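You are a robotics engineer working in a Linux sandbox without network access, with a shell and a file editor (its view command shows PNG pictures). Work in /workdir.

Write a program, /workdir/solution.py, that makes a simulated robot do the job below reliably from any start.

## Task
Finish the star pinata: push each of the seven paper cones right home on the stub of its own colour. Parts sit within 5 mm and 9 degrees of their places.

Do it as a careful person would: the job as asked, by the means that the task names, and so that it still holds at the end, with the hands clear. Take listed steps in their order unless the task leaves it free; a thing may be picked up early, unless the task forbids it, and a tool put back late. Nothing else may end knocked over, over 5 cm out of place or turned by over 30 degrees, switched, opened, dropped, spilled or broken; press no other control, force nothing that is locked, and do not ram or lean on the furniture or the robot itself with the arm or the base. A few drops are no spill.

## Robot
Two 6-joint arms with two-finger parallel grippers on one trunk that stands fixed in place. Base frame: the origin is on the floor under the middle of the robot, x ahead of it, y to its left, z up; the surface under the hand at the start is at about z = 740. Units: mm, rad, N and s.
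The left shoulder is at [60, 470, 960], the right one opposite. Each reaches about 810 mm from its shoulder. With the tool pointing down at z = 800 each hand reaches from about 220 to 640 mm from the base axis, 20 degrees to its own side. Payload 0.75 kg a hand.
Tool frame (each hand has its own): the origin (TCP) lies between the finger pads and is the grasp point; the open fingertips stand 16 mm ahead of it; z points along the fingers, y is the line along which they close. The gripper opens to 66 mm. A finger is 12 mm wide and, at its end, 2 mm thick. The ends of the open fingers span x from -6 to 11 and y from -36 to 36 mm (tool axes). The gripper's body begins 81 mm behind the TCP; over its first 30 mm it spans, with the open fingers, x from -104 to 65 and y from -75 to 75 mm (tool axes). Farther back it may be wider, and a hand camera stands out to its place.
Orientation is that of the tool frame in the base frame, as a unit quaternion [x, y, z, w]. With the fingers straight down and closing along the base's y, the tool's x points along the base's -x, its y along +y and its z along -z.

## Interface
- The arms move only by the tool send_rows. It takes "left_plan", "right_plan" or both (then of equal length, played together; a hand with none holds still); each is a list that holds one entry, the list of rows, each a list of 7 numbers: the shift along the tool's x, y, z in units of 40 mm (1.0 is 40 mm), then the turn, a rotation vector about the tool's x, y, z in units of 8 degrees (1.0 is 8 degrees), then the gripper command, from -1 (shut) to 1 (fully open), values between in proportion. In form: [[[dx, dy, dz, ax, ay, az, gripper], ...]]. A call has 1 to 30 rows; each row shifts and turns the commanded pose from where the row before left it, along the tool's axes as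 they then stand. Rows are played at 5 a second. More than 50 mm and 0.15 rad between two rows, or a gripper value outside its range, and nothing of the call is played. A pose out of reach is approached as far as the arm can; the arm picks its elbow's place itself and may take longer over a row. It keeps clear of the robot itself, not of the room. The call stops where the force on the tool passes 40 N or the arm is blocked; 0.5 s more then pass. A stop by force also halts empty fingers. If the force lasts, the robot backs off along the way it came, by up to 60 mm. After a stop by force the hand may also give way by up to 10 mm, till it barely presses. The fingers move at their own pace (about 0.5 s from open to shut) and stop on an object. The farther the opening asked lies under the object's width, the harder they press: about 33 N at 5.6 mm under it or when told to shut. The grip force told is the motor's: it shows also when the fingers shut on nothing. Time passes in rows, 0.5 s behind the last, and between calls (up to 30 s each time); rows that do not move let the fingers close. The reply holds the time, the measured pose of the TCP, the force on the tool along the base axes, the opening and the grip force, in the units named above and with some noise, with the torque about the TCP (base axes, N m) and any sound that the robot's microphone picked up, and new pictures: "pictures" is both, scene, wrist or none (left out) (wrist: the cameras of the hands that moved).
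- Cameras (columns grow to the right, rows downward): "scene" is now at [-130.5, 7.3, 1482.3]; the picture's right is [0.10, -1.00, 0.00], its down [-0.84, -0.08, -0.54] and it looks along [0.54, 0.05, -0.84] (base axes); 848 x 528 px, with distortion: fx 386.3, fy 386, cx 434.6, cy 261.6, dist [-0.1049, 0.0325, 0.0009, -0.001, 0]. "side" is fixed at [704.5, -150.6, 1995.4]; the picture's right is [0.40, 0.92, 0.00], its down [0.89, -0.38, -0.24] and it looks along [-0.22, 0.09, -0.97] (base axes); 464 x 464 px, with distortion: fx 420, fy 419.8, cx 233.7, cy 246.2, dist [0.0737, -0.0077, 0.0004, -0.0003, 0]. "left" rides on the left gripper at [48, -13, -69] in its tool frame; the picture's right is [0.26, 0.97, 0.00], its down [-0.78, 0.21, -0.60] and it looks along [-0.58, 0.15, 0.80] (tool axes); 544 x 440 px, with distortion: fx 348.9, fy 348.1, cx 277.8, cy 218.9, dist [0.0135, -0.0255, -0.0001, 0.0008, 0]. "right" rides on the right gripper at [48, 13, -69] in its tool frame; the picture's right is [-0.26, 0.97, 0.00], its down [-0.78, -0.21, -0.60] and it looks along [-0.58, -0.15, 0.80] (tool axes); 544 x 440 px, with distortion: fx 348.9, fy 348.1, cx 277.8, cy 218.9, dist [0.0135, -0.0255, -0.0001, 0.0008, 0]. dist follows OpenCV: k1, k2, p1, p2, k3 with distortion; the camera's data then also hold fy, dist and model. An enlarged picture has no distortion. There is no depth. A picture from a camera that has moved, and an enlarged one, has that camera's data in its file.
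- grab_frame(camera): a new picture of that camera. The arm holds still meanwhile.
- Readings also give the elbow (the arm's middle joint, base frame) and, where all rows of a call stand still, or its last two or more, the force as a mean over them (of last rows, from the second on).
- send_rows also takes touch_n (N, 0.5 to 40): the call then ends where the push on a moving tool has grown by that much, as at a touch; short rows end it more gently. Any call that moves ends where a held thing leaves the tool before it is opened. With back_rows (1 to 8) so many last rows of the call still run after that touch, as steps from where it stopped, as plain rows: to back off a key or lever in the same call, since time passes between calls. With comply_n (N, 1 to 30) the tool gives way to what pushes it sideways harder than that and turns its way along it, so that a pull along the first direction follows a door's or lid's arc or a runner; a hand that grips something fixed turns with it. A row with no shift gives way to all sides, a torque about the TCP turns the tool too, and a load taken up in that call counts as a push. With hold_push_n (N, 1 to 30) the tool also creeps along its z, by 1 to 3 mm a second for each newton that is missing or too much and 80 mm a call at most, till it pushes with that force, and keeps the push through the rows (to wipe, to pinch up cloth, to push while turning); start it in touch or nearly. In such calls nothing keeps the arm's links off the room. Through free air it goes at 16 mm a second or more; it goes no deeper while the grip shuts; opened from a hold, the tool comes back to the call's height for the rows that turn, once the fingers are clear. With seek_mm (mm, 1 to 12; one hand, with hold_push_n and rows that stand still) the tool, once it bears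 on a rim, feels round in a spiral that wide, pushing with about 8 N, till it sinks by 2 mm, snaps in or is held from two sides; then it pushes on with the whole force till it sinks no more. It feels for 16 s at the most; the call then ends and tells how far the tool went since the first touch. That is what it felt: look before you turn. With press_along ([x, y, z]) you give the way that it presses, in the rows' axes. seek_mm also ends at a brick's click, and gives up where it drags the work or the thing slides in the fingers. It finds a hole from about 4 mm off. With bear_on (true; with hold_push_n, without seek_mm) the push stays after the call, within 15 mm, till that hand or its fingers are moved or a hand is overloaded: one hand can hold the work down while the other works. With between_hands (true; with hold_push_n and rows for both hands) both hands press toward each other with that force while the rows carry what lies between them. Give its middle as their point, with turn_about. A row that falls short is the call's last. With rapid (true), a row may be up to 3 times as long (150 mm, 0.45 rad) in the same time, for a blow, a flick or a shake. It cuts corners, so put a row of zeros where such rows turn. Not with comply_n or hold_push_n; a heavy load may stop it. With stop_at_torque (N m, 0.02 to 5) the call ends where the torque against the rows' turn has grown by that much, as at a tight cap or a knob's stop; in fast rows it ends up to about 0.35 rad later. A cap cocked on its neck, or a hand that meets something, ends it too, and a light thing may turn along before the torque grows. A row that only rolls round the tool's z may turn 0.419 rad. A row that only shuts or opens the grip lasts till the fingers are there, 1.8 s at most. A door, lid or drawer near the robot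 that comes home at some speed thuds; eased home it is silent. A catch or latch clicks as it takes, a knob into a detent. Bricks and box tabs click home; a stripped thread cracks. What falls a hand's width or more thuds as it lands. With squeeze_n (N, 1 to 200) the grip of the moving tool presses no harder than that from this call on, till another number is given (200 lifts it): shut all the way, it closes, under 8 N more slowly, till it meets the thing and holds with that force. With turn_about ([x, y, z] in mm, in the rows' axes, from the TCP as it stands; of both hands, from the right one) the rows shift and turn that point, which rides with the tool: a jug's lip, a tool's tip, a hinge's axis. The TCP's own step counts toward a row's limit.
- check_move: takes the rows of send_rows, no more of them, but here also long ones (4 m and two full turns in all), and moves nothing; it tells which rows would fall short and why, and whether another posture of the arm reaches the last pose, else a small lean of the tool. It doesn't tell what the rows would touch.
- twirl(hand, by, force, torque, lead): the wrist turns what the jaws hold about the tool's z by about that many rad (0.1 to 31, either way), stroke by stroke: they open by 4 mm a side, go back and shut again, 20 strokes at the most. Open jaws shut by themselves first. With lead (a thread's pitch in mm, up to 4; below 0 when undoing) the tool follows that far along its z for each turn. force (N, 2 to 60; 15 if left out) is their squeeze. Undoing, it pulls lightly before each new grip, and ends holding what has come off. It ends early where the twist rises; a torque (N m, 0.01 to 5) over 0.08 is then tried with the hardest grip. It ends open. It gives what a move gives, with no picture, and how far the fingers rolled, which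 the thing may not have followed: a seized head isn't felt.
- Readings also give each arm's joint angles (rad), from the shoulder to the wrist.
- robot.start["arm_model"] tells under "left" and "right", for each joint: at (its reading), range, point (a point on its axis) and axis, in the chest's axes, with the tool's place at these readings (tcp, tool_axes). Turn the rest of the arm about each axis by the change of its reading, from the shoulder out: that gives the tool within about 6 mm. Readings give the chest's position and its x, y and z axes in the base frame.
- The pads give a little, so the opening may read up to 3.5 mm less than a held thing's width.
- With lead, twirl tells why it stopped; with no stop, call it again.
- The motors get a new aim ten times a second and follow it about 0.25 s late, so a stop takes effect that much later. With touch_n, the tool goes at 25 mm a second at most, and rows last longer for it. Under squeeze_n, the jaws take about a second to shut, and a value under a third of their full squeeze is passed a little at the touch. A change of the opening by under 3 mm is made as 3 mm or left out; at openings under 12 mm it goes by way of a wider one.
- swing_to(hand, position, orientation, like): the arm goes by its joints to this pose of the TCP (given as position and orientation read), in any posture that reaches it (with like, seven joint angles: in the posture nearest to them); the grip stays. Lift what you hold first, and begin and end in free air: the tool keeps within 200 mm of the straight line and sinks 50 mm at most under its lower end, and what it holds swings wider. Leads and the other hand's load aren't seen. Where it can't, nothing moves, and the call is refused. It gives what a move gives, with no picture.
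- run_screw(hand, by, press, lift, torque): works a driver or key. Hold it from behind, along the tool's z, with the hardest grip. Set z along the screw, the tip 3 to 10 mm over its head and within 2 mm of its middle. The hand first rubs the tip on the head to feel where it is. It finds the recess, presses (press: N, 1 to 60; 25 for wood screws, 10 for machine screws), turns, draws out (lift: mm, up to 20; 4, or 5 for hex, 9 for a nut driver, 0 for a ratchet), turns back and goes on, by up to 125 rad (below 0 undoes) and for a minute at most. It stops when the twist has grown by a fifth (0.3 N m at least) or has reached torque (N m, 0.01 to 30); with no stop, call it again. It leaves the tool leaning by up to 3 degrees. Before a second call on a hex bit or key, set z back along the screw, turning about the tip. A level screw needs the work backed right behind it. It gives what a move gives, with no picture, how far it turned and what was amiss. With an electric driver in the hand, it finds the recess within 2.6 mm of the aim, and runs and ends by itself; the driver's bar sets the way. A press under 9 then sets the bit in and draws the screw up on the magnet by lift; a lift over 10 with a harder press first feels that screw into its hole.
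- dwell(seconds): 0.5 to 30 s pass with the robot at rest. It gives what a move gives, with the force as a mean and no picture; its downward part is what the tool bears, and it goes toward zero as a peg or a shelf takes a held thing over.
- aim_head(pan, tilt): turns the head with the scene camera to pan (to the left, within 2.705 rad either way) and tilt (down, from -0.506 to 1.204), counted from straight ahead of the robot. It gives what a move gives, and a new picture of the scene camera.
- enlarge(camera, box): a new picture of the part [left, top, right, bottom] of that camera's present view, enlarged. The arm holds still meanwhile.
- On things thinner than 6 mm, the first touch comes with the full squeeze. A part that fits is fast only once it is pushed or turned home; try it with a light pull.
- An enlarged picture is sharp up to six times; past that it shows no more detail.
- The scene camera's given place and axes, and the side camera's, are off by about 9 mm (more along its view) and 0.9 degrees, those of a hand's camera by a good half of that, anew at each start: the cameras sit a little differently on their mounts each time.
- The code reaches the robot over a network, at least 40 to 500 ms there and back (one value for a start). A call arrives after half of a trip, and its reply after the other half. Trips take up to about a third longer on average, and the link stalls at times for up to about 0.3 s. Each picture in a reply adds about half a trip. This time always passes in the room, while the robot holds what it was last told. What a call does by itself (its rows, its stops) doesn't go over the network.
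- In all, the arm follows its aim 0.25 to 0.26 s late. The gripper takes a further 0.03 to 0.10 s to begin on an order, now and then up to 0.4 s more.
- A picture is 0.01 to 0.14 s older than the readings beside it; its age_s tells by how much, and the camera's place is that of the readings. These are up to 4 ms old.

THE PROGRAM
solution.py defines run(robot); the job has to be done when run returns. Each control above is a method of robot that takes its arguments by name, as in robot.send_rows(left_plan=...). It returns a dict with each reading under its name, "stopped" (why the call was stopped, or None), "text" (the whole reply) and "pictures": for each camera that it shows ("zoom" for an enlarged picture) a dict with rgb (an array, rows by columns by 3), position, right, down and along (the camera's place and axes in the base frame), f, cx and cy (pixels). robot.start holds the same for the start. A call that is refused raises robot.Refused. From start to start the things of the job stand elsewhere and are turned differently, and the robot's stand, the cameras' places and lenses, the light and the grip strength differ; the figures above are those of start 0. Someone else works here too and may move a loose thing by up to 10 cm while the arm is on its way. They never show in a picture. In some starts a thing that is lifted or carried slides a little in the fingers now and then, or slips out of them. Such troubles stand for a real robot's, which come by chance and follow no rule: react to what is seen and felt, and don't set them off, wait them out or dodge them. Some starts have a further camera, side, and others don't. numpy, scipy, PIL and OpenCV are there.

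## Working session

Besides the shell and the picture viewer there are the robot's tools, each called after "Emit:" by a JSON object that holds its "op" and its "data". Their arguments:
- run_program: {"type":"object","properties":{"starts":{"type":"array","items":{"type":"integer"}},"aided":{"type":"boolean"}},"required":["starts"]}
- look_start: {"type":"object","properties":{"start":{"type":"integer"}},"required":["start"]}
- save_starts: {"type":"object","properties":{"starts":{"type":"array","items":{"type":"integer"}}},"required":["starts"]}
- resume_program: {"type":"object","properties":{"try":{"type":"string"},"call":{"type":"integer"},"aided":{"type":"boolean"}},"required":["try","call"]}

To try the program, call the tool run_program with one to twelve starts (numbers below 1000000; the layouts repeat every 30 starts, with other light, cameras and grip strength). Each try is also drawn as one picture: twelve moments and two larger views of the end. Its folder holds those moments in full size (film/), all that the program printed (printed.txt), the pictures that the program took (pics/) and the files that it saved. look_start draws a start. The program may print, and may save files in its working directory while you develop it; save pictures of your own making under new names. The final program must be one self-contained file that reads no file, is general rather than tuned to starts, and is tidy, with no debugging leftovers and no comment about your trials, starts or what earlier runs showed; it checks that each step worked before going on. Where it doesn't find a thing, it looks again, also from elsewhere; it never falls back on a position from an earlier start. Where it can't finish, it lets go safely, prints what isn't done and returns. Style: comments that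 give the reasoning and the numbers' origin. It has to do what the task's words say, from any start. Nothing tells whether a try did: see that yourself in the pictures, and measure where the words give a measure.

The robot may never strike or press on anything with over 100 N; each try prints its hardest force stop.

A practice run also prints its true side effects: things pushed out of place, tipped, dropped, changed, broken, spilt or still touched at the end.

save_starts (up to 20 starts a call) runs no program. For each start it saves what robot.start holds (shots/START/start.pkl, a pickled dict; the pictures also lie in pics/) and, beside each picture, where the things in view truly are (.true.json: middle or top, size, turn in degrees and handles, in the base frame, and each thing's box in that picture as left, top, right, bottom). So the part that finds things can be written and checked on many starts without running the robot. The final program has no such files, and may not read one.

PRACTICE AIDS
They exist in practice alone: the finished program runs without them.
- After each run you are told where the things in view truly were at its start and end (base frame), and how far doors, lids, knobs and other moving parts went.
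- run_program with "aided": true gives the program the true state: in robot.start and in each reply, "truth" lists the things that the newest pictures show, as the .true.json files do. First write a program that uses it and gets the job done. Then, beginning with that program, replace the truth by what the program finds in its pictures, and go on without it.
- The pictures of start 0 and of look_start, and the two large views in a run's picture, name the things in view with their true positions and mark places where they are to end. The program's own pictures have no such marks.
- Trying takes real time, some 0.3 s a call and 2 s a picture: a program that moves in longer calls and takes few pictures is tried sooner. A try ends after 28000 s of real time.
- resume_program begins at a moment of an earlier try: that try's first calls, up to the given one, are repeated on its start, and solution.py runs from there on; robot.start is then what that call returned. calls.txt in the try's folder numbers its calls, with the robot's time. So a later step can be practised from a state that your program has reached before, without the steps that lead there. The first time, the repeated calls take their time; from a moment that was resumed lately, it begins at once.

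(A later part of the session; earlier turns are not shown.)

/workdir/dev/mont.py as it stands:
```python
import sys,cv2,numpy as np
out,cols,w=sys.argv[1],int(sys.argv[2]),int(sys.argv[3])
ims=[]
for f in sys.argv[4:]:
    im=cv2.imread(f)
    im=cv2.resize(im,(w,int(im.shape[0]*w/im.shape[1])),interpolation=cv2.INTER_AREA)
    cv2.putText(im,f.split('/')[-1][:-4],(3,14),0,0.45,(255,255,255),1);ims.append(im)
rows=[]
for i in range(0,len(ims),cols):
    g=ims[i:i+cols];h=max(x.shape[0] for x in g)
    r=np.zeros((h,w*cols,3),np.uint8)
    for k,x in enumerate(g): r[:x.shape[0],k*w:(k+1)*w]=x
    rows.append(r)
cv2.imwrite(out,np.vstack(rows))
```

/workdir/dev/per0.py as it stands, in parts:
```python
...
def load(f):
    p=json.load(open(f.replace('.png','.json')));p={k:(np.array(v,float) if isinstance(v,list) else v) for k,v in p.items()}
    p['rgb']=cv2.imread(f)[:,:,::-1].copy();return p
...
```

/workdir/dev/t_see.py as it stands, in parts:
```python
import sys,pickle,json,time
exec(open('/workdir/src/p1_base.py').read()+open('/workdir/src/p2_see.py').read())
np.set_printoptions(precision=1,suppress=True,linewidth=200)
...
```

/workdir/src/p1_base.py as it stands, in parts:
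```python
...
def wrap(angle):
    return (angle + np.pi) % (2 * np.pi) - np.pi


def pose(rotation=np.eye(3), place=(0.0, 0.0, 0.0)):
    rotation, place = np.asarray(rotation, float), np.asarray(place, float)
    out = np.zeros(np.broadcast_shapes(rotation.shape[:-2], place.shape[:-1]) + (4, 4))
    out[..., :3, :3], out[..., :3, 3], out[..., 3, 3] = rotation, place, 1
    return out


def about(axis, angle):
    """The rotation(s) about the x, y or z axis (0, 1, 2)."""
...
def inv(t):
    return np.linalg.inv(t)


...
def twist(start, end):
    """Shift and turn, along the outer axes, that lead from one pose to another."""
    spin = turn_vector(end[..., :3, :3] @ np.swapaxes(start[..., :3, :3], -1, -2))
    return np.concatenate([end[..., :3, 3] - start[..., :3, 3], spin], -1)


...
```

View /workdir/start0/pics/000_scene.png

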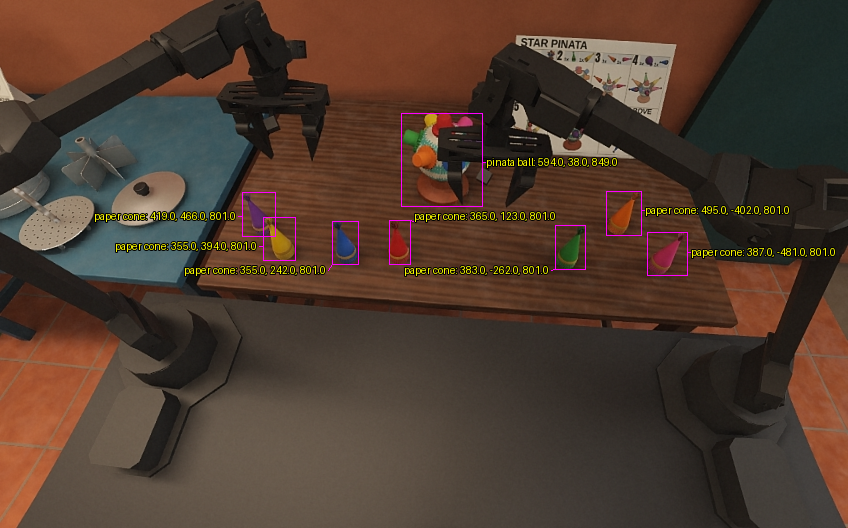

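```bash
cd /workdir && cat dev/e3.py dev/an3.py dev/an4.py && cat shots/3/pics/000_side.true.json | head -c 2500; ls runs/*; cat runs/006_start2/printed.txt | cut -c1-260 | head -60
```

```text
def run(robot):
    b=Bot(robot); B=np.array(b.truth('pinata ball')[0]['centre']);B[2]=858.5
    b.show=lambda h:None
    b.move('left',tool([400,600,1100],[0,0,-1],[-1,0,0]))
    rng=np.random.default_rng(1);log=[];h='right'
    def rec(tag):
        r=b.last;log.append(dict(tag=tag,cmd=b.cmd[h].copy(),pose=b.pose(h),q=b.q(h),F=r[h+'_wrist_force'],M=r[h+'_ft_torque'],pic=r['pictures'].get(h),t=r['time']))
    def ins(az,back):
        e=np.radians(22);a=np.array([np.cos(az)*np.cos(e),np.sin(az)*np.cos(e),np.sin(e)]);up=unit([0,0,1]-a*a[2]);th=np.radians(47)
        return tool(B+a*(68.6+15+back),-(a*np.cos(th)+up*np.sin(th)),-a),a,up
    d=unit([B[0]-60,B[1]+470,0])
    b.move(h,tool([300,-200,1100],[0,0,-1],-d))
    # views of the ball from several postures
    for az,rad,zz,roll in [(-120,200,1060,0),(-150,220,1040,0),(-90,220,1060,0),(-60,200,1080,0),(-120,120,1100,0),(-120,300,1000,0),(-100,260,960,0),(-140,160,1080,.8),(-90,140,1080,1.2),(-90,160,1040,1.8),(-100,140,1060,2.2),(-120,140,1080,1.2),(-120,140,1080,0),(-120,140,1080,-1),(-120,140,1060,-2),(-120,140,1080,-1),(-120,200,1060,0)]:
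        P=B+[rad*np.cos(np.radians(az)),rad*np.sin(np.radians(az)),0];P[2]=zz
        v=unit(B-P);T=tool(P,v,[0,0,-1]);T[:3,:3]=T[:3,:3]@rv([0,0,roll])@rv([0,0.55,0])
        q=b.kin[h].ik(T,b.q(h))
        if q is None: print('no ik',az,rad);continue
        q0=b.kin[h].ik(b.cmd[h],b.q(h));n=int(np.abs(q-q0).max()/.05)+2
        b.send(h,[b.kin[h].fk(q0+(q-q0)*k/n) for k in range(1,n+1)],pictures='wrist');rec('view')
    G,a,up=ins(np.radians(-90),90)
    q=b.kin[h].ik(G,b.q(h)+[0,0,0,0,0,2]);print(q)
    q0=b.kin[h].ik(b.cmd[h],b.q(h));n=int(np.abs(q-q0).max()/.07)+2
    b.send(h,[b.kin[h].fk(q0+(q-q0)*k/n) for k in range(1,n+1)]);rec('go')
    for ax in(np.array([1,0,0]),np.array([0,1,0]),np.array([0,0,1])):
        for s in [1.5]*5+[-1.5]*10+[1.5]*5:
            b.move(h,sh(b.cmd[h],ax*s));rec('small')
    for k in range(6):
        b.move(h,sh(b.cmd[h],-a*8),step=2);rec('axis')
    b.last=robot.dwell(seconds=3);rec('dwell')
    pickle.dump((log,robot.start['arm_model'],b.truth),open('log.pkl','wb')) if 0 else pickle.dump((log,robot.start['arm_model']),open('log.pkl','wb'))
from per0 import *
import sys
for run,B,yaw in [('007_start3',[407,12,858.5],63),('007_start7',[389,-3,858.5],-115)]:
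    log,m=pickle.load(open(f'../runs/{run}/log.pkl','rb'));K=Kin(m['right'])
    TB=mk(rv([0,0,d(yaw)]),B)
    for i,l in enumerate(log):
        qc=K.ik(l['cmd'],l['q']);lag=np.degrees(l['q']-qc) if qc is not None else None
        s=''
        if l['tag']=='view':
            it=[[View(l['pic']),TB.copy(),BALL]];O=fit(it,[],[45,35,25,15,8,4,3])
            E=TB@np.linalg.inv(it[0][1]);Tt=E@l['pose'];l['true']=Tt
            s=f"true-read {Tt[:3,3]-l['pose'][:3,3]} {np.degrees(lg(E[:3,:3]))} res {np.median(np.abs(resid(it[0][0],it[0][1],O[0],S0))):.2f} fkerr {np.linalg.norm(K.fk(l['q'])[:3,3]-l['pose'][:3,3]):.1f}"
            print(l['q'],'lag',lag,s)
        elif run.endswith('3') and (i<48 or i>76): print(l['tag'],np.round(l['cmd'][:3,3],1),'err',l['pose'][:3,3]-l['cmd'][:3,3],'lag',lag,l['F'])
    pickle.dump((log,m),open(f'../runs/{run}/log2.pkl','wb'))
from per0 import *
for run in ['007_start3','007_start7']:
    log,m=pickle.load(open(f'../runs/{run}/log2.pkl','rb'));K=Kin(m['right'])
    L=[l for l in log if 'true' in l]
    def basis(l):
        T,A,P=K.fk(l['q'],True);p=T[:3,3];R=T[:3,:3]
        Jm=np.vstack([np.cross(A,p-P).T*np.pi/180,A.T])
        mount=np.block([[R,np.zeros((3,3))],[np.zeros((3,3)),R]])
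        base=np.block([[np.eye(3),np.cross(np.eye(3),p-[400,0,860]).T*np.pi/180],[np.zeros((3,3)),np.eye(3)]])
        # gravity torques
        pts=[(P[2],1.0,2),(P[4],0.8,4),(p-R[:,2]*110,0.7,6)]
        tau=np.array([sum(np.cross(x-P[j],[0,0,-9.8*ms])@A[j] for x,ms,k in pts if k>j) for j in range(6)])/1000
        return dict(j=Jm,m=mount,b=base,g=Jm*tau)
    y=np.concatenate([np.r_[l['true'][:3,3]-l['pose'][:3,3],np.degrees(lg(l['true'][:3,:3]@l['pose'][:3,:3].T))] for l in L])
    w=np.tile([1,1,1,4,4,4],len(L))
    for use in['j','jm','jmg','jmb','jmbg']:
        A=np.vstack([np.hstack([basis(l)[k] for k in use]) for l in L])
        x=np.linalg.solve((A*w[:,None]).T@(A*w[:,None])+.02*np.eye(A.shape[1]),(A*w[:,None]).T@(y*w))
        r=(y-A@x).reshape(-1,6);print(use,r.std(0),'\n    ',x)
{"time_s": 0.0, "things": [{"name": "pinata ball", "centre": [407.0, 12.0, 849.0], "size": [197.0, 178.0, 219.0], "yaw": 63.0, "tilt": 0, "foot_top_z": [740.0, 959.0], "box": [199, 216, 250, 281]}, {"name": "paper cone", "centre": [376.0, -346.0, 801.0], "size": [45.0, 45.0, 121.0], "yaw": -88.0, "tilt": 0, "foot_top_z": [740.0, 861.0], "box": [331, 268, 349, 290]}, {"name": "paper cone", "centre": [330.0, 452.0, 801.0], "size": [45.0, 45.0, 121.0], "yaw": 9.0, "tilt": 0, "foot_top_z": [740.0, 861.0], "box": [80, 251, 100, 274]}, {"name": "paper cone", "centre": [371.0, -235.0, 801.0], "size": [45.0, 45.0, 121.0], "yaw": 174.0, "tilt": 0, "foot_top_z": [740.0, 861.0]}, {"name": "paper cone", "centre": [540.0, -192.0, 801.0], "size": [45.0, 45.0, 121.0], "yaw": -136.0, "tilt": 0, "foot_top_z": [740.0, 861.0], "box": [287, 215, 302, 239]}, {"name": "paper cone", "centre": [267.0, 273.0, 801.0], "size": [45.0, 45.0, 121.0], "yaw": -39.0, "tilt": 0, "foot_top_z": [740.0, 861.0], "box":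 [134, 278, 151, 299]}, {"name": "paper cone", "centre": [366.0, 301.0, 801.0], "size": [45.0, 45.0, 121.0], "yaw": -163.0, "tilt": 0, "foot_top_z": [740.0, 861.0], "box": [132, 247, 148, 269]}, {"name": "paper cone", "centre": [269.0, 190.0, 801.0], "size": [45.0, 45.0, 121.0], "yaw": -144.0, "tilt": 0, "foot_top_z": [740.0, 861.0], "box": [161, 280, 177, 301]}]}runs/002_start1:
pics

runs/004_start3:
calls.txt
film
film.png
pics
printed.txt
solution.py

runs/005_start3:
calls.txt
film
film.png
pics
printed.txt
solution.py

runs/006_start2:
calls.txt
film
film.png
pics
printed.txt
solution.py

runs/007_start3:
calls.txt
film
film.png
log.pkl
log2.pkl
pics
printed.txt
solution.py

runs/007_start7:
calls.txt
film
film.png
log.pkl
log2.pkl
pics
printed.txt
solution.py
t2.1 left p [ 397.9  600.2 1099.5] err [-2.1  0.2 -0.5] [ 0.34  0.23 -0.23] F [-4.7, -1.3, -2.8] gap 65.9 0.0 q [-0.36  0.02  1.42 -0.01  1.71 -0.37] []
t6.4 right p [ 319.8 -172.4  976.8] err [-1.27  0.8  -0.93] [-0.02  0.33 -0.07] F [3.6, 4.6, 0.2] gap 65.9 0.0 q [ 0.85 -0.23  2.33 -0.01  0.22  0.01] []
t8.1 right p [ 277.8 -219.9  884. ] err [0.2  2.72 4.89] [ 0.89 -0.33 -0.21] F [-0.2, 0.8, 2.7] gap 65.9 0.1 q [ 0.86 -0.15  2.69  0.02 -0.23 -0.01] []
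t10.6 right p [ 294.9 -200.7  813.6] err [-2.02 -0.05  1.77] [ 0.31  0.2  -0.08] F [-2.3, -2.9, 2.6] gap 65.9 0.1 q [ 0.85  0.24  2.62  0.   -0.54  0.01] []
t11.6 right p [ 296.4 -199.9  812. ] err [-2.53  0.71  1.94] [ 0.44  0.2  -0.16] F [-1.5, -1.7, 3.0] gap 65.9 0.2 q [ 0.85  0.24  2.62  0.01 -0.54 -0.  ] []
t14.7 right p [ 316.8 -178.3  770.1] err [-1.45  0.34  2.32] [ 0.32  0.31 -0.32] F [-0.8, -2.2, 3.8] gap 65.9 0.0 q [ 0.85  0.47  2.49  0.01 -0.64 -0.  ] []
t15.9 right p [ 322.  -172.3  758.1] err [-0.52  1.24  2.7 ] [ 0.03  0.24 -0.32] F [-2.2, -0.8, 3.2] gap 65.9 0.0 q [ 0.85  0.52  2.45  0.01 -0.65 -0.01] []
t16.9 right p [ 322.2 -170.8  758.5] err [0.61 3.64 3.47] [ 0.44 -0.06  0.24] F [-0.1, 0.3, 2.4] gap 65.9 0.1 q [ 0.85  0.53  2.45 -0.01 -0.67  0.  ] []
[([323.0, -171.0, 801.0], 39.0, 0)]
t19.4 right p [ 323.2 -170.6  758.7] err [1.61 3.84 3.67] [ 0.96 -0.4  -0.29] F [1.0, 1.5, 2.7] gap 36.3 23.8 q [ 0.85  0.53  2.45 -0.01 -0.68  0.01] ['heard: crack']
[([333.0, -181.0, 802.0], 38.0, 4)]
t22.6 right p [ 318.8 -175.4  900.5] err [-2.27 -2.2  -7.23] [-0.09  0.58 -0.17] F [0.2, -0.1, -3.9] gap 36.3 24.0 q [ 0.85 -0.04  2.45 -0.02 -0.08  0.02] []
[([326.0, -184.0, 944.0], 39.0, 6)]
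t25.0 right p [ 318.7 -174.8 1048.5] err [-2.37 -1.6  -9.23] [-0.39  0.4   0.08] F [0.3, 1.3, -3.0] gap 36.3 23.6 q [ 0.85 -0.33  2.16 -0.    0.5   0.  ] []
t27.7 right p [ 326.3 -152.5 1098.2] err [-3.7 -2.5 -1.8] [ 0.    0.23 -0.  ] F [-3.3, -1.2, -0.1] gap 36.3 23.6 q [ 0.42 -0.06  2.22  1.81  1.23 -2.19] []
t29.7 right p [ 326.1 -152.2 1098.6] err [-3.9 -2.2 -1.4] [0.29 0.4  0.14] F [-2.7, -0.8, -2.4] gap 36.3 23.8 q [ 0.42 -0.06  2.21  1.81  1.23 -1.5 ] []
t33.6 right p [ 327.9 -151.8 1099.5] err [-2.1 -1.8 -0.5] [ 0.3  -0.04 -0.11] F [-0.6, -0.9, -0.6] gap 36.3 23.9 q [ 0.42 -0.06  2.21  1.81  1.23  0.07] []
t35.6 right p [ 327.9 -152.5 1099.5] err [-2.1 -2.5 -0.5] [-0.04  0.53 -0.41] F [-4.2, -2.1, 0.4] gap 36.3 24.0 q [ 0.39  0.23  2.04  1.82  1.7  -0.04] []
```

```bash
cd /workdir && cat > dev/an5.py <<'EOF'
import pickle
exec(open('/workdir/src/p1_base.py').read())
np.set_printoptions(precision=2,suppress=True,linewidth=200)
UPPER_ARM=np.array([59.6,0,300]);FOREARM=300;HAND=199.7
def links(joints):
    q = np.moveaxis(joints, -1, 0)
    upper = about(2, q[0]) @ about(1, q[1])
    fore = upper @ about(1, q[2])
    tool = fore @ about(2, q[3]) @ about(1, q[4]) @ about(2, q[5])
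    elbow = upper @ UPPER_ARM
    wrist = elbow + fore[..., 2] * FOREARM
    return elbow, wrist, pose(tool, wrist + tool[..., 2] * HAND)
def postures(tool):
    wrist = tool[..., :3, 3] - HAND * tool[..., :3, 2]
    x,y,z=np.moveaxis(wrist,-1,0)
    upper=np.linalg.norm(UPPER_ARM);crank=np.arctan2(UPPER_ARM[0],UPPER_ARM[2])
    bend=np.arccos(np.clip((x*x+y*y+z*z-upper**2-FOREARM**2)/(2*upper*FOREARM),-1,1))
    q1=np.arctan2(y,x)
    q2=np.arctan2(np.hypot(x,y),z)-np.arctan2(FOREARM*np.sin(bend),upper+FOREARM*np.cos(bend))-crank
    q3=bend+crank
    r=np.swapaxes(about(2,q1)@about(1,q2+q3),-1,-2)@tool[...,:3,:3]
    q4,q5,q6=np.arctan2(r[...,1,2],r[...,0,2]),np.arccos(np.clip(r[...,2,2],-1,1)),np.arctan2(r[...,2,1],-r[...,2,0])
    return np.stack([np.stack([q1,q2,q3,q4,q5,q6],-1),np.stack([q1,q2,q3,wrap(q4+np.pi),-q5,wrap(q6+np.pi)],-1)])
S=pose(place=[60,-470,960])
for run in ['007_start3','007_start7']:
    log,m=pickle.load(open(f'runs/{run}/log2.pkl','rb'))
    prev=None
    for l in log[:40]+log[-8:]:
        def near(T):
            P=postures(inv(S)@T);return P[np.argmin(np.abs(P-l['q']).sum(1))]
        qp,qc=near(l['pose']),near(l['cmd'])
        e,w,T=links(qp)
        print(l['tag'],'fk',twist(S@links(l['q'])[2],l['pose'])[:3],'q',qp,'lag',np.degrees(qp-qc),'dir',np.sign(qc-prev).astype(int) if prev is not None else '', 'r',np.hypot(*w[:2]).round(),np.hypot(*T[:2,3]).round())
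        prev=qc
EOF
python3 dev/an5.py; python3 - <<'EOF'
import pickle
st=pickle.load(open('/workdir/shots/3/start.pkl','rb'))
print(st['text'][:1500]);print(st['arm_model']['left']);print([k for k in st])
EOF
```

```text
view fk [0.12 0.13 0.71] q [ 0.87 -0.02  1.61  0.04  1.33 -0.17] lag [-0.21  0.8  -0.71  0.12  0.86  0.21] dir  r 354.0 396.0
view fk [ 0.05 -0.05  0.26] q [ 1.28 -0.02  1.69 -0.23  1.23  0.81] lag [-0.11 -0.45 -0.02  0.33  0.01 -0.2 ] dir [ 1  1  1 -1 -1  1] r 352.0 403.0
view fk [-0.16  0.07 -0.2 ] q [ 0.54  0.14  1.42  0.25  1.44 -1.04] lag [-0.02 -0.56  0.81  0.3  -0.27  0.22] dir [-1  1 -1  1  1 -1] r 401.0 432.0
view fk [ 0.22 -0.18 -0.39] q [ 0.92  0.59  0.55 -0.01  2.08 -0.13] lag [-0.18 -0.96  1.37  0.25 -0.8  -0.12] dir [ 1  1 -1 -1  1  1] r 489.0 473.0
view fk [-0.15 -0.36 -0.59] q [ 0.74 -0.52  2.37  0.25  0.75 -0.44] lag [ 0.52 -0.19  0.09  0.07  0.1   0.63] dir [-1 -1  1  1 -1 -1] r 190.0 296.0
view fk [-0.19  0.5  -0.2 ] q [ 0.36 -0.09  2.16  0.77  0.86 -1.49] lag [-0.11 -0.72  0.93  0.68  0.14 -0.44] dir [-1  1 -1  1  1 -1] r 296.0 373.0
view fk [0.44 0.11 0.19] q [0.88 0.07 1.49 0.36 1.31 0.82] lag [-0.36 -0.52  0.53  0.51 -0.02 -0.4 ] dir [ 1  1 -1 -1  1  1] r 379.0 438.0
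view fk [-0.33 -0.09  0.33] q [0.56 0.71 0.54 0.64 2.09 0.33] lag [-0.17 -1.06  1.9   0.17 -0.88  0.18] dir [-1  1 -1  1  1 -1] r 525.0 486.0
view fk [-0.04  0.14 -0.46] q [0.4  0.5  1.25 0.94 1.7  0.4 ] lag [-0.01  1.12  0.11  0.32  0.15 -0.27] dir [-1 -1  1  1 -1  1] r 491.0 474.0
view fk [-0.25  0.21 -0.56] q [0.45 0.26 1.57 1.05 1.36 0.84] lag [-0.19  0.91  0.1   0.34  0.36 -0.09] dir [ 1 -1  1  1 -1  1] r 425.0 472.0
view fk [-0.09  0.26 -0.36] q [0.66 0.23 1.36 0.61 1.48 0.65] lag [-0.3   0.6   1.    0.59 -0.24  0.25] dir [ 1 -1 -1 -1  1 -1] r 425.0 454.0
view fk [-0.18  0.02  0.08] q [ 0.91  0.34  1.04  0.01  1.75 -0.12] lag [-0.13 -0.55  0.42  0.64 -0.03  0.65] dir [ 1  1 -1 -1  1 -1] r 450.0 453.0
view fk [ 0.41 -0.15  0.5 ] q [ 1.12  0.18  1.38 -0.47  1.41 -0.76] lag [ 0.12  0.66 -0.04  0.48  0.25  0.43] dir [ 1 -1  1 -1 -1 -1] r 412.0 455.0
view fk [0.07 0.29 0.17] q [ 1.16 -0.07  1.96 -0.98  0.73 -1.12] lag [ 0.31  0.65 -0.11 -0.11  0.57  0.85] dir [ 1 -1  1 -1 -1 -1] r 323.0 455.0
view fk [-0.03  0.05  0.36] q [ 1.12  0.15  1.39 -0.48  1.4  -0.77] lag [ 0.26 -0.79  0.81  0.   -0.29 -0.29] dir [-1  1 -1  1  1  1] r 405.0 452.0
view fk [-0.12 -0.31 -0.82] q [ 0.88 -0.02  1.62  0.04  1.32 -0.18] lag [ 0.05  0.64 -0.25  0.03  0.23 -0.26] dir [-1 -1  1  1 -1  1] r 353.0 397.0
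go fk [ 0.29 -0.29 -0.16] q [0.62 0.31 1.65 0.37 0.98 2.01] lag [ 0.08 -0.57  0.09  0.45  0.04 -0.63] dir [-1  1  1  1 -1  1] r 426.0 473.0
small fk [-0.43 -0.1  -0.18] q [0.62 0.31 1.65 0.37 0.99 2.01] lag [ 0.14 -0.66  0.4   0.52  0.04 -0.47] dir [-1  1 -1 -1  1 -1] r 426.0 472.0
small fk [ 0.08 -0.32  0.07] q [0.62 0.32 1.65 0.37 0.99 2.01] lag [ 0.02 -0.48  0.53  0.57  0.12 -0.41] dir [-1  1 -1 -1  1 -1] r 427.0 472.0
small fk [ 0.35 -0.41 -0.02] q [0.62 0.32 1.64 0.37 0.99 2.01] lag [ 0.12 -0.41  0.48  0.55  0.06 -0.31] dir [-1  1 -1 -1  1 -1] r 429.0 474.0
small fk [ 0.33 -0.13 -0.4 ] q [0.62 0.33 1.63 0.37 0.99 2.01] lag [ 0.04 -0.44  0.37  0.56  0.09 -0.2 ] dir [-1  1 -1 -1  1 -1] r 430.0 476.0
small fk [-0.34  0.06 -0.17] q [0.61 0.33 1.63 0.37 1.   2.01] lag [ 0.06 -0.42  0.36  0.66  0.22 -0.29] dir [-1  1 -1 -1  1 -1] r 432.0 476.0
small fk [-0.24  0.06 -0.07] q [0.61 0.33 1.63 0.37 1.   2.01] lag [-0.06 -0.19 -0.01  0.65  0.4  -0.36] dir [ 1 -1  1  1 -1  1] r 432.0 476.0
small fk [-0.18  0.1   0.77] q [0.61 0.33 1.63 0.37 1.   2.01] lag [-0.18  0.03 -0.33  0.65  0.53 -0.43] dir [ 1 -1  1  1 -1  1] r 432.0 476.0
small fk [-0.14  0.08  0.19] q [0.61 0.33 1.63 0.37 1.   2.01] lag [-0.28  0.31 -0.61  0.6   0.66 -0.41] dir [ 1 -1  1  1 -1  1] r 432.0 476.0
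small fk [-0.29 -0.16  0.4 ] q [0.62 0.33 1.64 0.37 0.99 2.01] lag [-0.3   0.45 -0.35  0.61  0.5  -0.53] dir [ 1 -1  1  1 -1  1] r 430.0 474.0
small fk [ 0.11 -0.38 -0.31] q [0.62 0.33 1.64 0.37 0.99 2.01] lag [-0.23  0.63 -0.37  0.59  0.44 -0.48] dir [ 1 -1  1  1 -1  1] r 430.0 473.0
small fk [-0.32 -0.47 -0.43] q [0.62 0.33 1.65 0.37 0.99 2.01] lag [-0.28  0.85 -0.21  0.56  0.42 -0.58] dir [ 1 -1  1  1 -1  1] r 429.0 471.0
small fk [-0.3  -0.26 -0.4 ] q [0.62 0.33 1.65 0.37 0.99 2.01] lag [-0.36  1.03 -0.35  0.69  0.43 -0.65] dir [ 1 -1  1  1 -1  1] r 428.0 471.0
small fk [ 0.02  0.1  -0.37] q [0.62 0.33 1.66 0.37 0.98 2.02] lag [-0.28  1.13 -0.42  0.51  0.45 -0.49] dir [ 1 -1  1  1 -1  1] r 427.0 470.0
small fk [-0.01 -0.37 -0.92] q [0.63 0.32 1.67 0.37 0.98 2.02] lag [-0.16  0.97 -0.29  0.49  0.43 -0.34] dir [ 1 -1  1  1 -1  1] r 426.0 468.0
small fk [ 0.09 -0.25 -0.06] q [0.63 0.32 1.67 0.37 0.98 2.02] lag [-0.17  0.99 -0.25  0.51  0.38 -0.39] dir [ 1 -1  1  1 -1  1] r 424.0 467.0
small fk [-0.01 -0.25  0.04] q [0.63 0.32 1.67 0.37 0.98 2.02] lag [-0.04  0.75  0.09  0.51  0.25 -0.29] dir [-1  1 -1 -1  1 -1] r 424.0 467.0
small fk [-0.01 -0.25  0.24] q [0.63 0.32 1.67 0.37 0.98 2.02] lag [ 0.03  0.55  0.38  0.64  0.18 -0.32] dir [-1  1 -1 -1  1 -1] r 424.0 467.0
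small fk [0.13 0.16 0.06] q [0.63 0.32 1.67 0.37 0.98 2.02] lag [ 0.05  0.38  0.31  0.69  0.19 -0.37] dir [-1  1 -1 -1  1 -1] r 425.0 469.0
small fk [0.18 0.05 0.15] q [0.63 0.32 1.66 0.37 0.98 2.02] lag [ 0.02  0.18  0.28  0.54  0.24 -0.11] dir [-1  1 -1 -1  1 -1] r 426.0 470.0
small fk [0.17 0.02 0.01] q [0.63 0.32 1.66 0.37 0.98 2.02] lag [ 0.12 -0.04  0.44  0.61  0.09 -0.22] dir [-1  1 -1 -1  1 -1] r 426.0 471.0
small fk [ 0.14 -0.17 -0.17] q [0.63 0.32 1.65 0.37 0.98 2.02] lag [-0.06 -0.19  0.41  0.68  0.06 -0.25] dir [ 1  1 -1 -1  1  1] r 427.0 472.0
small fk [ 0.41 -0.07 -0.15] q [0.63 0.32 1.65 0.37 0.99 2.02] lag [-0.22 -0.3   0.46  0.69  0.18 -0.39] dir [ 1  1 -1 -1  1  1] r 427.0 472.0
small fk [ 0.44 -0.45 -0.27] q [0.63 0.32 1.65 0.37 0.99 2.02] lag [-0.19 -0.44  0.53  0.9   0.07 -0.62] dir [ 1  1 -1 -1  1  1] r 428.0 474.0
small fk [-0.13 -0.36 -0.04] q [0.62 0.32 1.66 0.37 0.98 2.01] lag [-0.12  0.03  0.49  0.85 -0.02 -0.62] dir [-1 -1  1  1 -1 -1] r 426.0 471.0
axis fk [0.09 0.   0.36] q [0.63 0.33 1.64 0.37 0.99 2.03] lag [-0.15 -0.49  0.56  0.89  0.44 -0.52] dir [ 1  1 -1 -1 -1  1] r 429.0 474.0
axis fk [-0.28 -0.39 -0.36] q [0.65 0.34 1.63 0.37 0.98 2.04] lag [-0.21 -0.53  0.65  0.92  0.4  -0.61] dir [ 1  1 -1 -1 -1  1] r 434.0 479.0
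axis fk [-0.21 -0.01  0.61] q [0.66 0.36 1.61 0.36 0.98 2.06] lag [-0.2  -0.46  0.35  0.76  0.54 -0.39] dir [ 1  1 -1 -1 -1  1] r 439.0 485.0
axis fk [-0.28 -0.21 -0.25] q [0.67 0.38 1.59 0.36 0.97 2.07] lag [-0.21 -0.44  0.53  0.94  0.4  -0.62] dir [ 1  1 -1 -1 -1  1] r 443.0 490.0
axis fk [-0.4  -0.12 -0.85] q [0.69 0.4  1.57 0.36 0.97 2.08] lag [-0.2  -0.35  0.33  0.83  0.34 -0.47] dir [ 1  1 -1 -1 -1  1] r 448.0 497.0
axis fk [-0.19  0.15 -0.1 ] q [0.7  0.42 1.55 0.35 0.96 2.1 ] lag [ 0.02 -0.42  0.52  0.78  0.27 -0.34] dir [ 1  1 -1 -1 -1  1] r 453.0 501.0
dwell fk [-0.07  0.32  0.45] q [0.7  0.42 1.55 0.36 0.96 2.1 ] lag [ 0.02 -0.35  0.39  0.82  0.25 -0.52] dir [0 0 0 0 0 0] r 453.0 502.0
view fk [-0.4  -0.13  0.24] q [ 0.88 -0.09  1.71  0.04  1.32 -0.16] lag [-0.38  0.68 -0.27  0.14  0.43 -0.04] dir  r 331.0 373.0
view fk [ 0.06  0.07 -0.49] q [ 1.32 -0.09  1.76 -0.25  1.23  0.85] lag [-0.   -0.62 -0.08  0.02 -0.01 -0.08] dir [ 1  1  1 -1 -1  1] r 332.0 382.0
view fk [ 0.13 -0.42  0.35] q [ 0.52  0.06  1.52  0.25  1.42 -1.06] lag [-0.26 -0.4   0.49  0.43 -0.02  0.02] dir [-1  1 -1  1  1 -1] r 379.0 409.0
view fk [ 0.1  -0.2   0.34] q [ 0.93  0.44  0.8  -0.01  1.98 -0.12] lag [-0.22 -0.53  0.47  0.31 -0.14 -0.42] dir [ 1  1 -1 -1  1  1] r 467.0 450.0
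view fk [-0.08 -0.33 -0.34] q [ 0.73 -0.61  2.42  0.25  0.79 -0.45] lag [-0.2   0.29 -0.3   0.58  0.47 -0.68] dir [-1 -1  1  1 -1 -1] r 169.0 274.0
view fk [ 0.21  0.12 -0.41] q [ 0.34 -0.15  2.23  0.76  0.87 -1.51] lag [ 0.16 -0.64  0.52  0.04 -0.01  0.01] dir [-1  1 -1  1  1 -1] r 275.0 351.0
view fk [ 0.03 -0.09 -0.14] q [ 0.89 -0.01  1.58  0.35  1.29  0.82] lag [-0.4  -0.48  0.59  0.45 -0.18 -0.49] dir [ 1  1 -1 -1  1  1] r 356.0 417.0
view fk [ 0.23  0.14 -0.24] q [0.56 0.55 0.81 0.6  2.   0.24] lag [-0.13 -0.39  0.36  0.23 -0.1   0.25] dir [-1  1 -1  1  1 -1] r 502.0 463.0
view fk [-0.34 -0.15 -0.06] q [0.39 0.43 1.36 0.93 1.69 0.35] lag [-0.01  1.52 -0.89  0.1   0.74 -0.05] dir [-1 -1  1  1 -1  1] r 471.0 452.0
view fk [-0.25  0.01 -0.53] q [0.43 0.19 1.67 1.05 1.36 0.8 ] lag [-0.47  0.81 -0.12  0.07  0.54 -0.43] dir [ 1 -1  1  1 -1  1] r 403.0 449.0
view fk [ 0.19 -0.05 -0.12] q [0.66 0.15 1.47 0.61 1.46 0.63] lag [-0.27  0.84  0.62  0.61 -0.25  0.17] dir [ 1 -1 -1 -1  1 -1] r 403.0 433.0
view fk [-0.41 -0.14 -0.35] q [ 0.92  0.24  1.18  0.01  1.7  -0.12] lag [-0.21 -0.69  0.57  0.44 -0.21  0.26] dir [ 1  1 -1 -1  1 -1] r 426.0 430.0
view fk [-0.07 -0.14 -0.13] q [ 1.14  0.11  1.47 -0.48  1.4  -0.73] lag [-0.05  0.82 -0.46  0.41  0.3   0.19] dir [ 1 -1  1 -1 -1 -1] r 392.0 434.0
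view fk [0.35 0.02 0.04] q [ 1.19 -0.14  2.02 -0.99  0.75 -1.1 ] lag [ 0.    0.59 -0.35  0.1   0.42  0.38] dir [ 1 -1  1 -1 -1 -1] r 302.0 433.0
view fk [-0.34  0.07 -0.01] q [ 1.15  0.08  1.48 -0.48  1.4  -0.74] lag [ 0.34 -0.67  0.43  0.01 -0.09 -0.58] dir [-1  1 -1  1  1  1] r 384.0 430.0
view fk [0.15 0.36 0.02] q [ 0.89 -0.1   1.7   0.04  1.31 -0.17] lag [ 0.18  0.64 -0.41  0.02  0.39 -0.23] dir [-1 -1  1  1 -1  1] r 330.0 374.0
go fk [ 0.09 -0.19  0.23] q [0.62 0.24 1.75 0.37 0.96 2.  ] lag [ 0.11 -0.43 -0.42  0.21  0.34 -0.3 ] dir [-1  1  1  1 -1  1] r 404.0 451.0
small fk [ 0.16 -0.24  0.07] q [0.62 0.25 1.75 0.37 0.96 2.  ] lag [ 0.19 -0.4  -0.17  0.3   0.3  -0.32] dir [-1  1 -1 -1  1 -1] r 405.0 451.0
small fk [-0.01 -0.21 -0.04] q [0.62 0.25 1.75 0.37 0.96 2.  ] lag [ 0.15 -0.49  0.15  0.31  0.18 -0.25] dir [-1  1 -1 -1  1 -1] r 405.0 451.0
small fk [-0.1  -0.03  0.26] q [0.62 0.25 1.74 0.37 0.96 2.  ] lag [ 0.24 -0.56  0.26  0.15  0.05  0.05] dir [-1  1 -1 -1  1 -1] r 406.0 452.0
small fk [ 0.57  0.01 -0.04] q [0.62 0.26 1.73 0.37 0.96 2.  ] lag [ 0.28 -0.37 -0.01  0.23  0.27  0.02] dir [-1  1 -1 -1  1 -1] r 408.0 453.0
small fk [-0.14 -0.39 -0.05] q [0.61 0.26 1.73 0.37 0.97 2.  ] lag [ 0.24 -0.43  0.15  0.23  0.14  0.2 ] dir [-1  1 -1 -1  1 -1] r 409.0 454.0
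small fk [ 0.22 -0.23  0.11] q [0.61 0.26 1.73 0.37 0.97 2.  ] lag [ 0.12 -0.21 -0.2   0.23  0.33 -0.05] dir [ 1 -1  1  1 -1  1] r 409.0 454.0
small fk [ 0.22 -0.23  0.11] q [0.61 0.26 1.73 0.37 0.97 2.  ] lag [-0.01  0.   -0.51  0.23  0.47 -0.13] dir [ 1 -1  1  1 -1  1] r 409.0 454.0
small fk [-0.17 -0.42 -0.13] q [0.61 0.26 1.74 0.37 0.96 2.  ] lag [-0.09  0.15 -0.46  0.17  0.52 -0.13] dir [ 1 -1  1  1 -1  1] r 408.0 452.0
small fk [-0.24 -0.19 -0.05] q [0.61 0.26 1.74 0.37 0.96 2.  ] lag [-0.13  0.35 -0.49  0.19  0.45 -0.13] dir [ 1 -1  1  1 -1  1] r 407.0 451.0
small fk [-0.48  0.14  0.1 ] q [0.62 0.26 1.75 0.37 0.96 2.  ] lag [-0.14  0.59 -0.58  0.3   0.47 -0.3 ] dir [ 1 -1  1  1 -1  1] r 407.0 451.0
small fk [-0.11 -0.54  0.1 ] q [0.62 0.26 1.75 0.37 0.96 2.  ] lag [-0.12  0.81 -0.51  0.22  0.52 -0.27] dir [ 1 -1  1  1 -1  1] r 406.0 449.0
small fk [-0.58 -0.2  -0.53] q [0.62 0.26 1.76 0.37 0.95 2.  ] lag [ 0.01  0.92 -0.32  0.23  0.3  -0.23] dir [ 1 -1  1  1 -1  1] r 405.0 447.0
small fk [ 0.52 -0.44  0.26] q [0.62 0.26 1.76 0.37 0.95 2.  ] lag [-0.11  1.03 -0.48  0.24  0.39 -0.34] dir [ 1 -1  1  1 -1  1] r 404.0 447.0
small fk [ 0.01 -0.04  0.24] q [0.63 0.25 1.77 0.37 0.95 2.  ] lag [-0.04  1.08 -0.42  0.26  0.26 -0.31] dir [ 1 -1  1  1 -1  1] r 403.0 446.0
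small fk [ 0.38 -0.2  -0.  ] q [0.63 0.25 1.78 0.37 0.95 2.01] lag [-0.04  0.85 -0.29  0.24  0.36 -0.27] dir [ 1 -1  1  1 -1  1] r 401.0 444.0
small fk [ 0.38 -0.2  -0.  ] q [0.63 0.25 1.78 0.37 0.95 2.01] lag [ 0.09  0.65  0.01  0.24  0.22 -0.18] dir [-1  1 -1 -1  1 -1] r 401.0 444.0
small fk [ 0.38 -0.1   0.2 ] q [0.63 0.25 1.78 0.37 0.95 2.01] lag [ 0.23  0.44  0.28  0.23  0.13 -0.06] dir [-1  1 -1 -1  1 -1] r 401.0 444.0
small fk [ 0.14 -0.04 -0.19] q [0.63 0.25 1.77 0.37 0.95 2.  ] lag [ 0.25  0.23  0.4   0.3  -0.01 -0.08] dir [-1  1 -1 -1  1 -1] r 401.0 445.0
small fk [-0.09 -0.35 -0.14] q [0.63 0.25 1.77 0.37 0.95 2.01] lag [ 0.34 -0.01  0.48  0.16 -0.05  0.18] dir [-1  1 -1 -1  1 -1] r 402.0 446.0
small fk [ 0.01 -0.35 -0.37] q [0.62 0.25 1.76 0.37 0.95 2.  ] lag [ 0.27 -0.14  0.45  0.35 -0.04 -0.04] dir [-1  1 -1 -1  1 -1] r 403.0 447.0
small fk [ 0.05 -0.42  0.14] q [0.62 0.25 1.76 0.37 0.96 2.01] lag [ 0.14 -0.29  0.3   0.19  0.25 -0.08] dir [ 1  1 -1 -1  1  1] r 403.0 448.0
small fk [-0.31 -0.33 -0.24] q [0.62 0.25 1.75 0.37 0.95 2.01] lag [-0.05 -0.47  0.4   0.46  0.08 -0.27] dir [ 1  1 -1 -1  1  1] r 404.0 450.0
small fk [-0.18  0.18  0.31] q [0.63 0.25 1.75 0.37 0.95 2.01] lag [ 0.01 -0.54  0.4   0.48  0.02 -0.22] dir [ 1  1 -1 -1  1  1] r 404.0 451.0
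small fk [ 0.22 -0.18  0.19] q [0.62 0.25 1.76 0.37 0.95 2.  ] lag [ 0.03  0.07  0.16  0.43 -0.01 -0.23] dir [-1 -1  1  1 -1 -1] r 404.0 449.0
axis fk [-0.36 -0.39  0.15] q [0.63 0.25 1.75 0.37 0.95 2.02] lag [ 0.02 -0.66  0.39  0.35  0.35 -0.07] dir [ 1  1 -1 -1 -1  1] r 406.0 452.0
axis fk [ 0.12 -0.13 -0.17] q [0.65 0.27 1.73 0.37 0.94 2.03] lag [ 0.05 -0.58  0.49  0.35  0.27 -0.08] dir [ 1  1 -1 -1 -1  1] r 410.0 457.0
axis fk [ 0.03  0.13 -0.37] q [0.66 0.29 1.72 0.37 0.94 2.04] lag [-0.06 -0.55  0.37  0.36  0.39 -0.16] dir [ 1  1 -1 -1 -1  1] r 415.0 462.0
axis fk [-0.45  0.36 -0.16] q [0.68 0.31 1.69 0.36 0.94 2.06] lag [-0.01 -0.34  0.01  0.26  0.63 -0.08] dir [ 1  1 -1 -1 -1  1] r 421.0 468.0
axis fk [ 0.07 -0.26 -0.43] q [0.69 0.33 1.68 0.36 0.93 2.07] lag [ 0.08 -0.4   0.23  0.2   0.3   0.05] dir [ 1  1 -1 -1 -1  1] r 425.0 474.0
axis fk [-0.01 -0.52 -0.49] q [0.71 0.35 1.66 0.35 0.92 2.09] lag [ 0.11 -0.36  0.04  0.16  0.42  0.14] dir [ 1  1 -1 -1 -1  1] r 430.0 480.0
dwell fk [-0.06 -0.1   0.23] q [0.71 0.35 1.66 0.36 0.92 2.09] lag [ 0.11 -0.32 -0.06  0.18  0.37  0.13] dir [0 0 0 0 0 0] r 431.0 480.0
time: 0.0
left_position: [324.2, 264.2, 1051.1]
left_orientation: [0.0, 1.0, 0.005, -0.005]
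left_wrist_force: [0.6, 0.2, -0.7]
left_ft_torque: [-0.03, -0.05, 0.03]
left_finger_gap: 65.9
left_grasp_force: 0.1
left_joint angles: [0.663, -0.07, 0.0, 1.684, 0.0, 1.543, 0.661]
left_elbow: [90.1, 446.0, 1263.0]
right_position: [282.4, -56.4, 1049.7]
right_orientation: [-0.003, 1.0, -0.006, -0.003]
right_wrist_force: [-0.2, 0.7, 0.5]
right_ft_torque: [0.01, 0.03, 0.0]
right_finger_gap: 65.9
right_grasp_force: 0.1
right_joint angles: [1.077, 0.412, 0.0, 1.031, 0.002, 1.712, 1.072]
right_elbow: [142.9, -316.2, 1210.9]
chest position: [0.1, -0.1, 960.1]
chest axes: [[1.0, 0.0004, 0.0], [-0.0004, 1.0, 0.0], [0.0, 0.0, 1.0]]
head pan, tilt: [0.019, 1.054]
{'at': [0.66253, -0.07016, 0.0, 1.68354, -0.00052, 1.54357, 0.66078], 'range': [[-3.05433, 3.05433], [-1.81514, 1.22173], [0.0, 0.0], [0.03491, 3.10669], [-3.05433, 3.05433], [-1.8326, 2.19911], [-3.05433, 3.05433]], 'point': [[60.0, 470.0, -48.0], [60.0, 470.0, 0.0], [60.0, 470.0, 0.0], [90.3, 446.4, 303.4], [247.8, 323.5, 294.9], [326.6, 262.0, 290.7], [325.3, 263.1, 185.9]], 'axis': [[0.0, 0.0, -1.0], [0.6151, 0.7885, 0.0], [0.0, 0.0, 0.0], [0.6151, 0.7885, 0.0], [-0.7878, 0.6145, 0.0425], [0.6151, 0.7885, 0.0005], [0.0118, -0.0098, 0.9999]], 'slides': [False, False, False, False, False, False, False], 'tcp': [324.3, 264.0, 91.0], 'tool_axes': [[-0.9999, 0.0008, 0.011], [0.0009, 1.0, 0.0098], [-0.011, 0.0098, -0.9999]]}
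['stopped', 'text', 'time', 'left_position', 'left_orientation', 'left_wrist_force', 'left_ft_torque', 'left_finger_gap', 'left_grasp_force', 'left_joint angles', 'left_elbow', 'right_position', 'right_orientation', 'right_wrist_force', 'right_ft_torque', 'right_finger_gap', 'right_grasp_force', 'right_joint angles', 'right_elbow', 'chest position', 'chest axes', 'head pan, tilt', 'pictures', 'arm_model']
```

```bash
cd /workdir && ls runs/006_start2/pics runs/005_start3/pics | head -80; python3 dev/mont.py pics/m.png 4 400 $(ls runs/006_start2/pics/*right.png | head -12)
```

```text
runs/005_start3/pics:
000_left.json
000_left.png
000_right.json
000_right.png
000_scene.json
000_scene.png
000_side.json
000_side.png
002_scene.json
002_scene.png
007_zoom.json
007_zoom.png
010_zoom.json
010_zoom.png
012_right.json
012_right.png
014_right.json
014_right.png
015_right.json
015_right.png
015_scene.json
015_scene.png
016_right.json
016_right.png
016_scene.json
016_scene.png
017_right.json
017_right.png
017_scene.json
017_scene.png
019_zoom.json
019_zoom.png
020_scene.json
020_scene.png
021_scene.json
021_scene.png
022_scene.json
022_scene.png
023_scene.json
023_scene.png
025_right.json
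025_right.png
025_scene.json
025_scene.png

runs/006_start2/pics:
000_left.json
000_left.png
000_right.json
000_right.png
000_scene.json
000_scene.png
000_side.json
000_side.png
002_scene.json
002_scene.png
003_right.json
003_right.png
004_right.json
004_right.png
005_right.json
005_right.png
007_right.json
007_right.png
008_zoom.json
008_zoom.png
012_right.json
012_right.png
013_zoom.json
013_zoom.png
014_right.json
014_right.png
014_scene.json
014_scene.png
015_right.json
015_right.png
015_scene.json
015_scene.png
016_zoom.json
```

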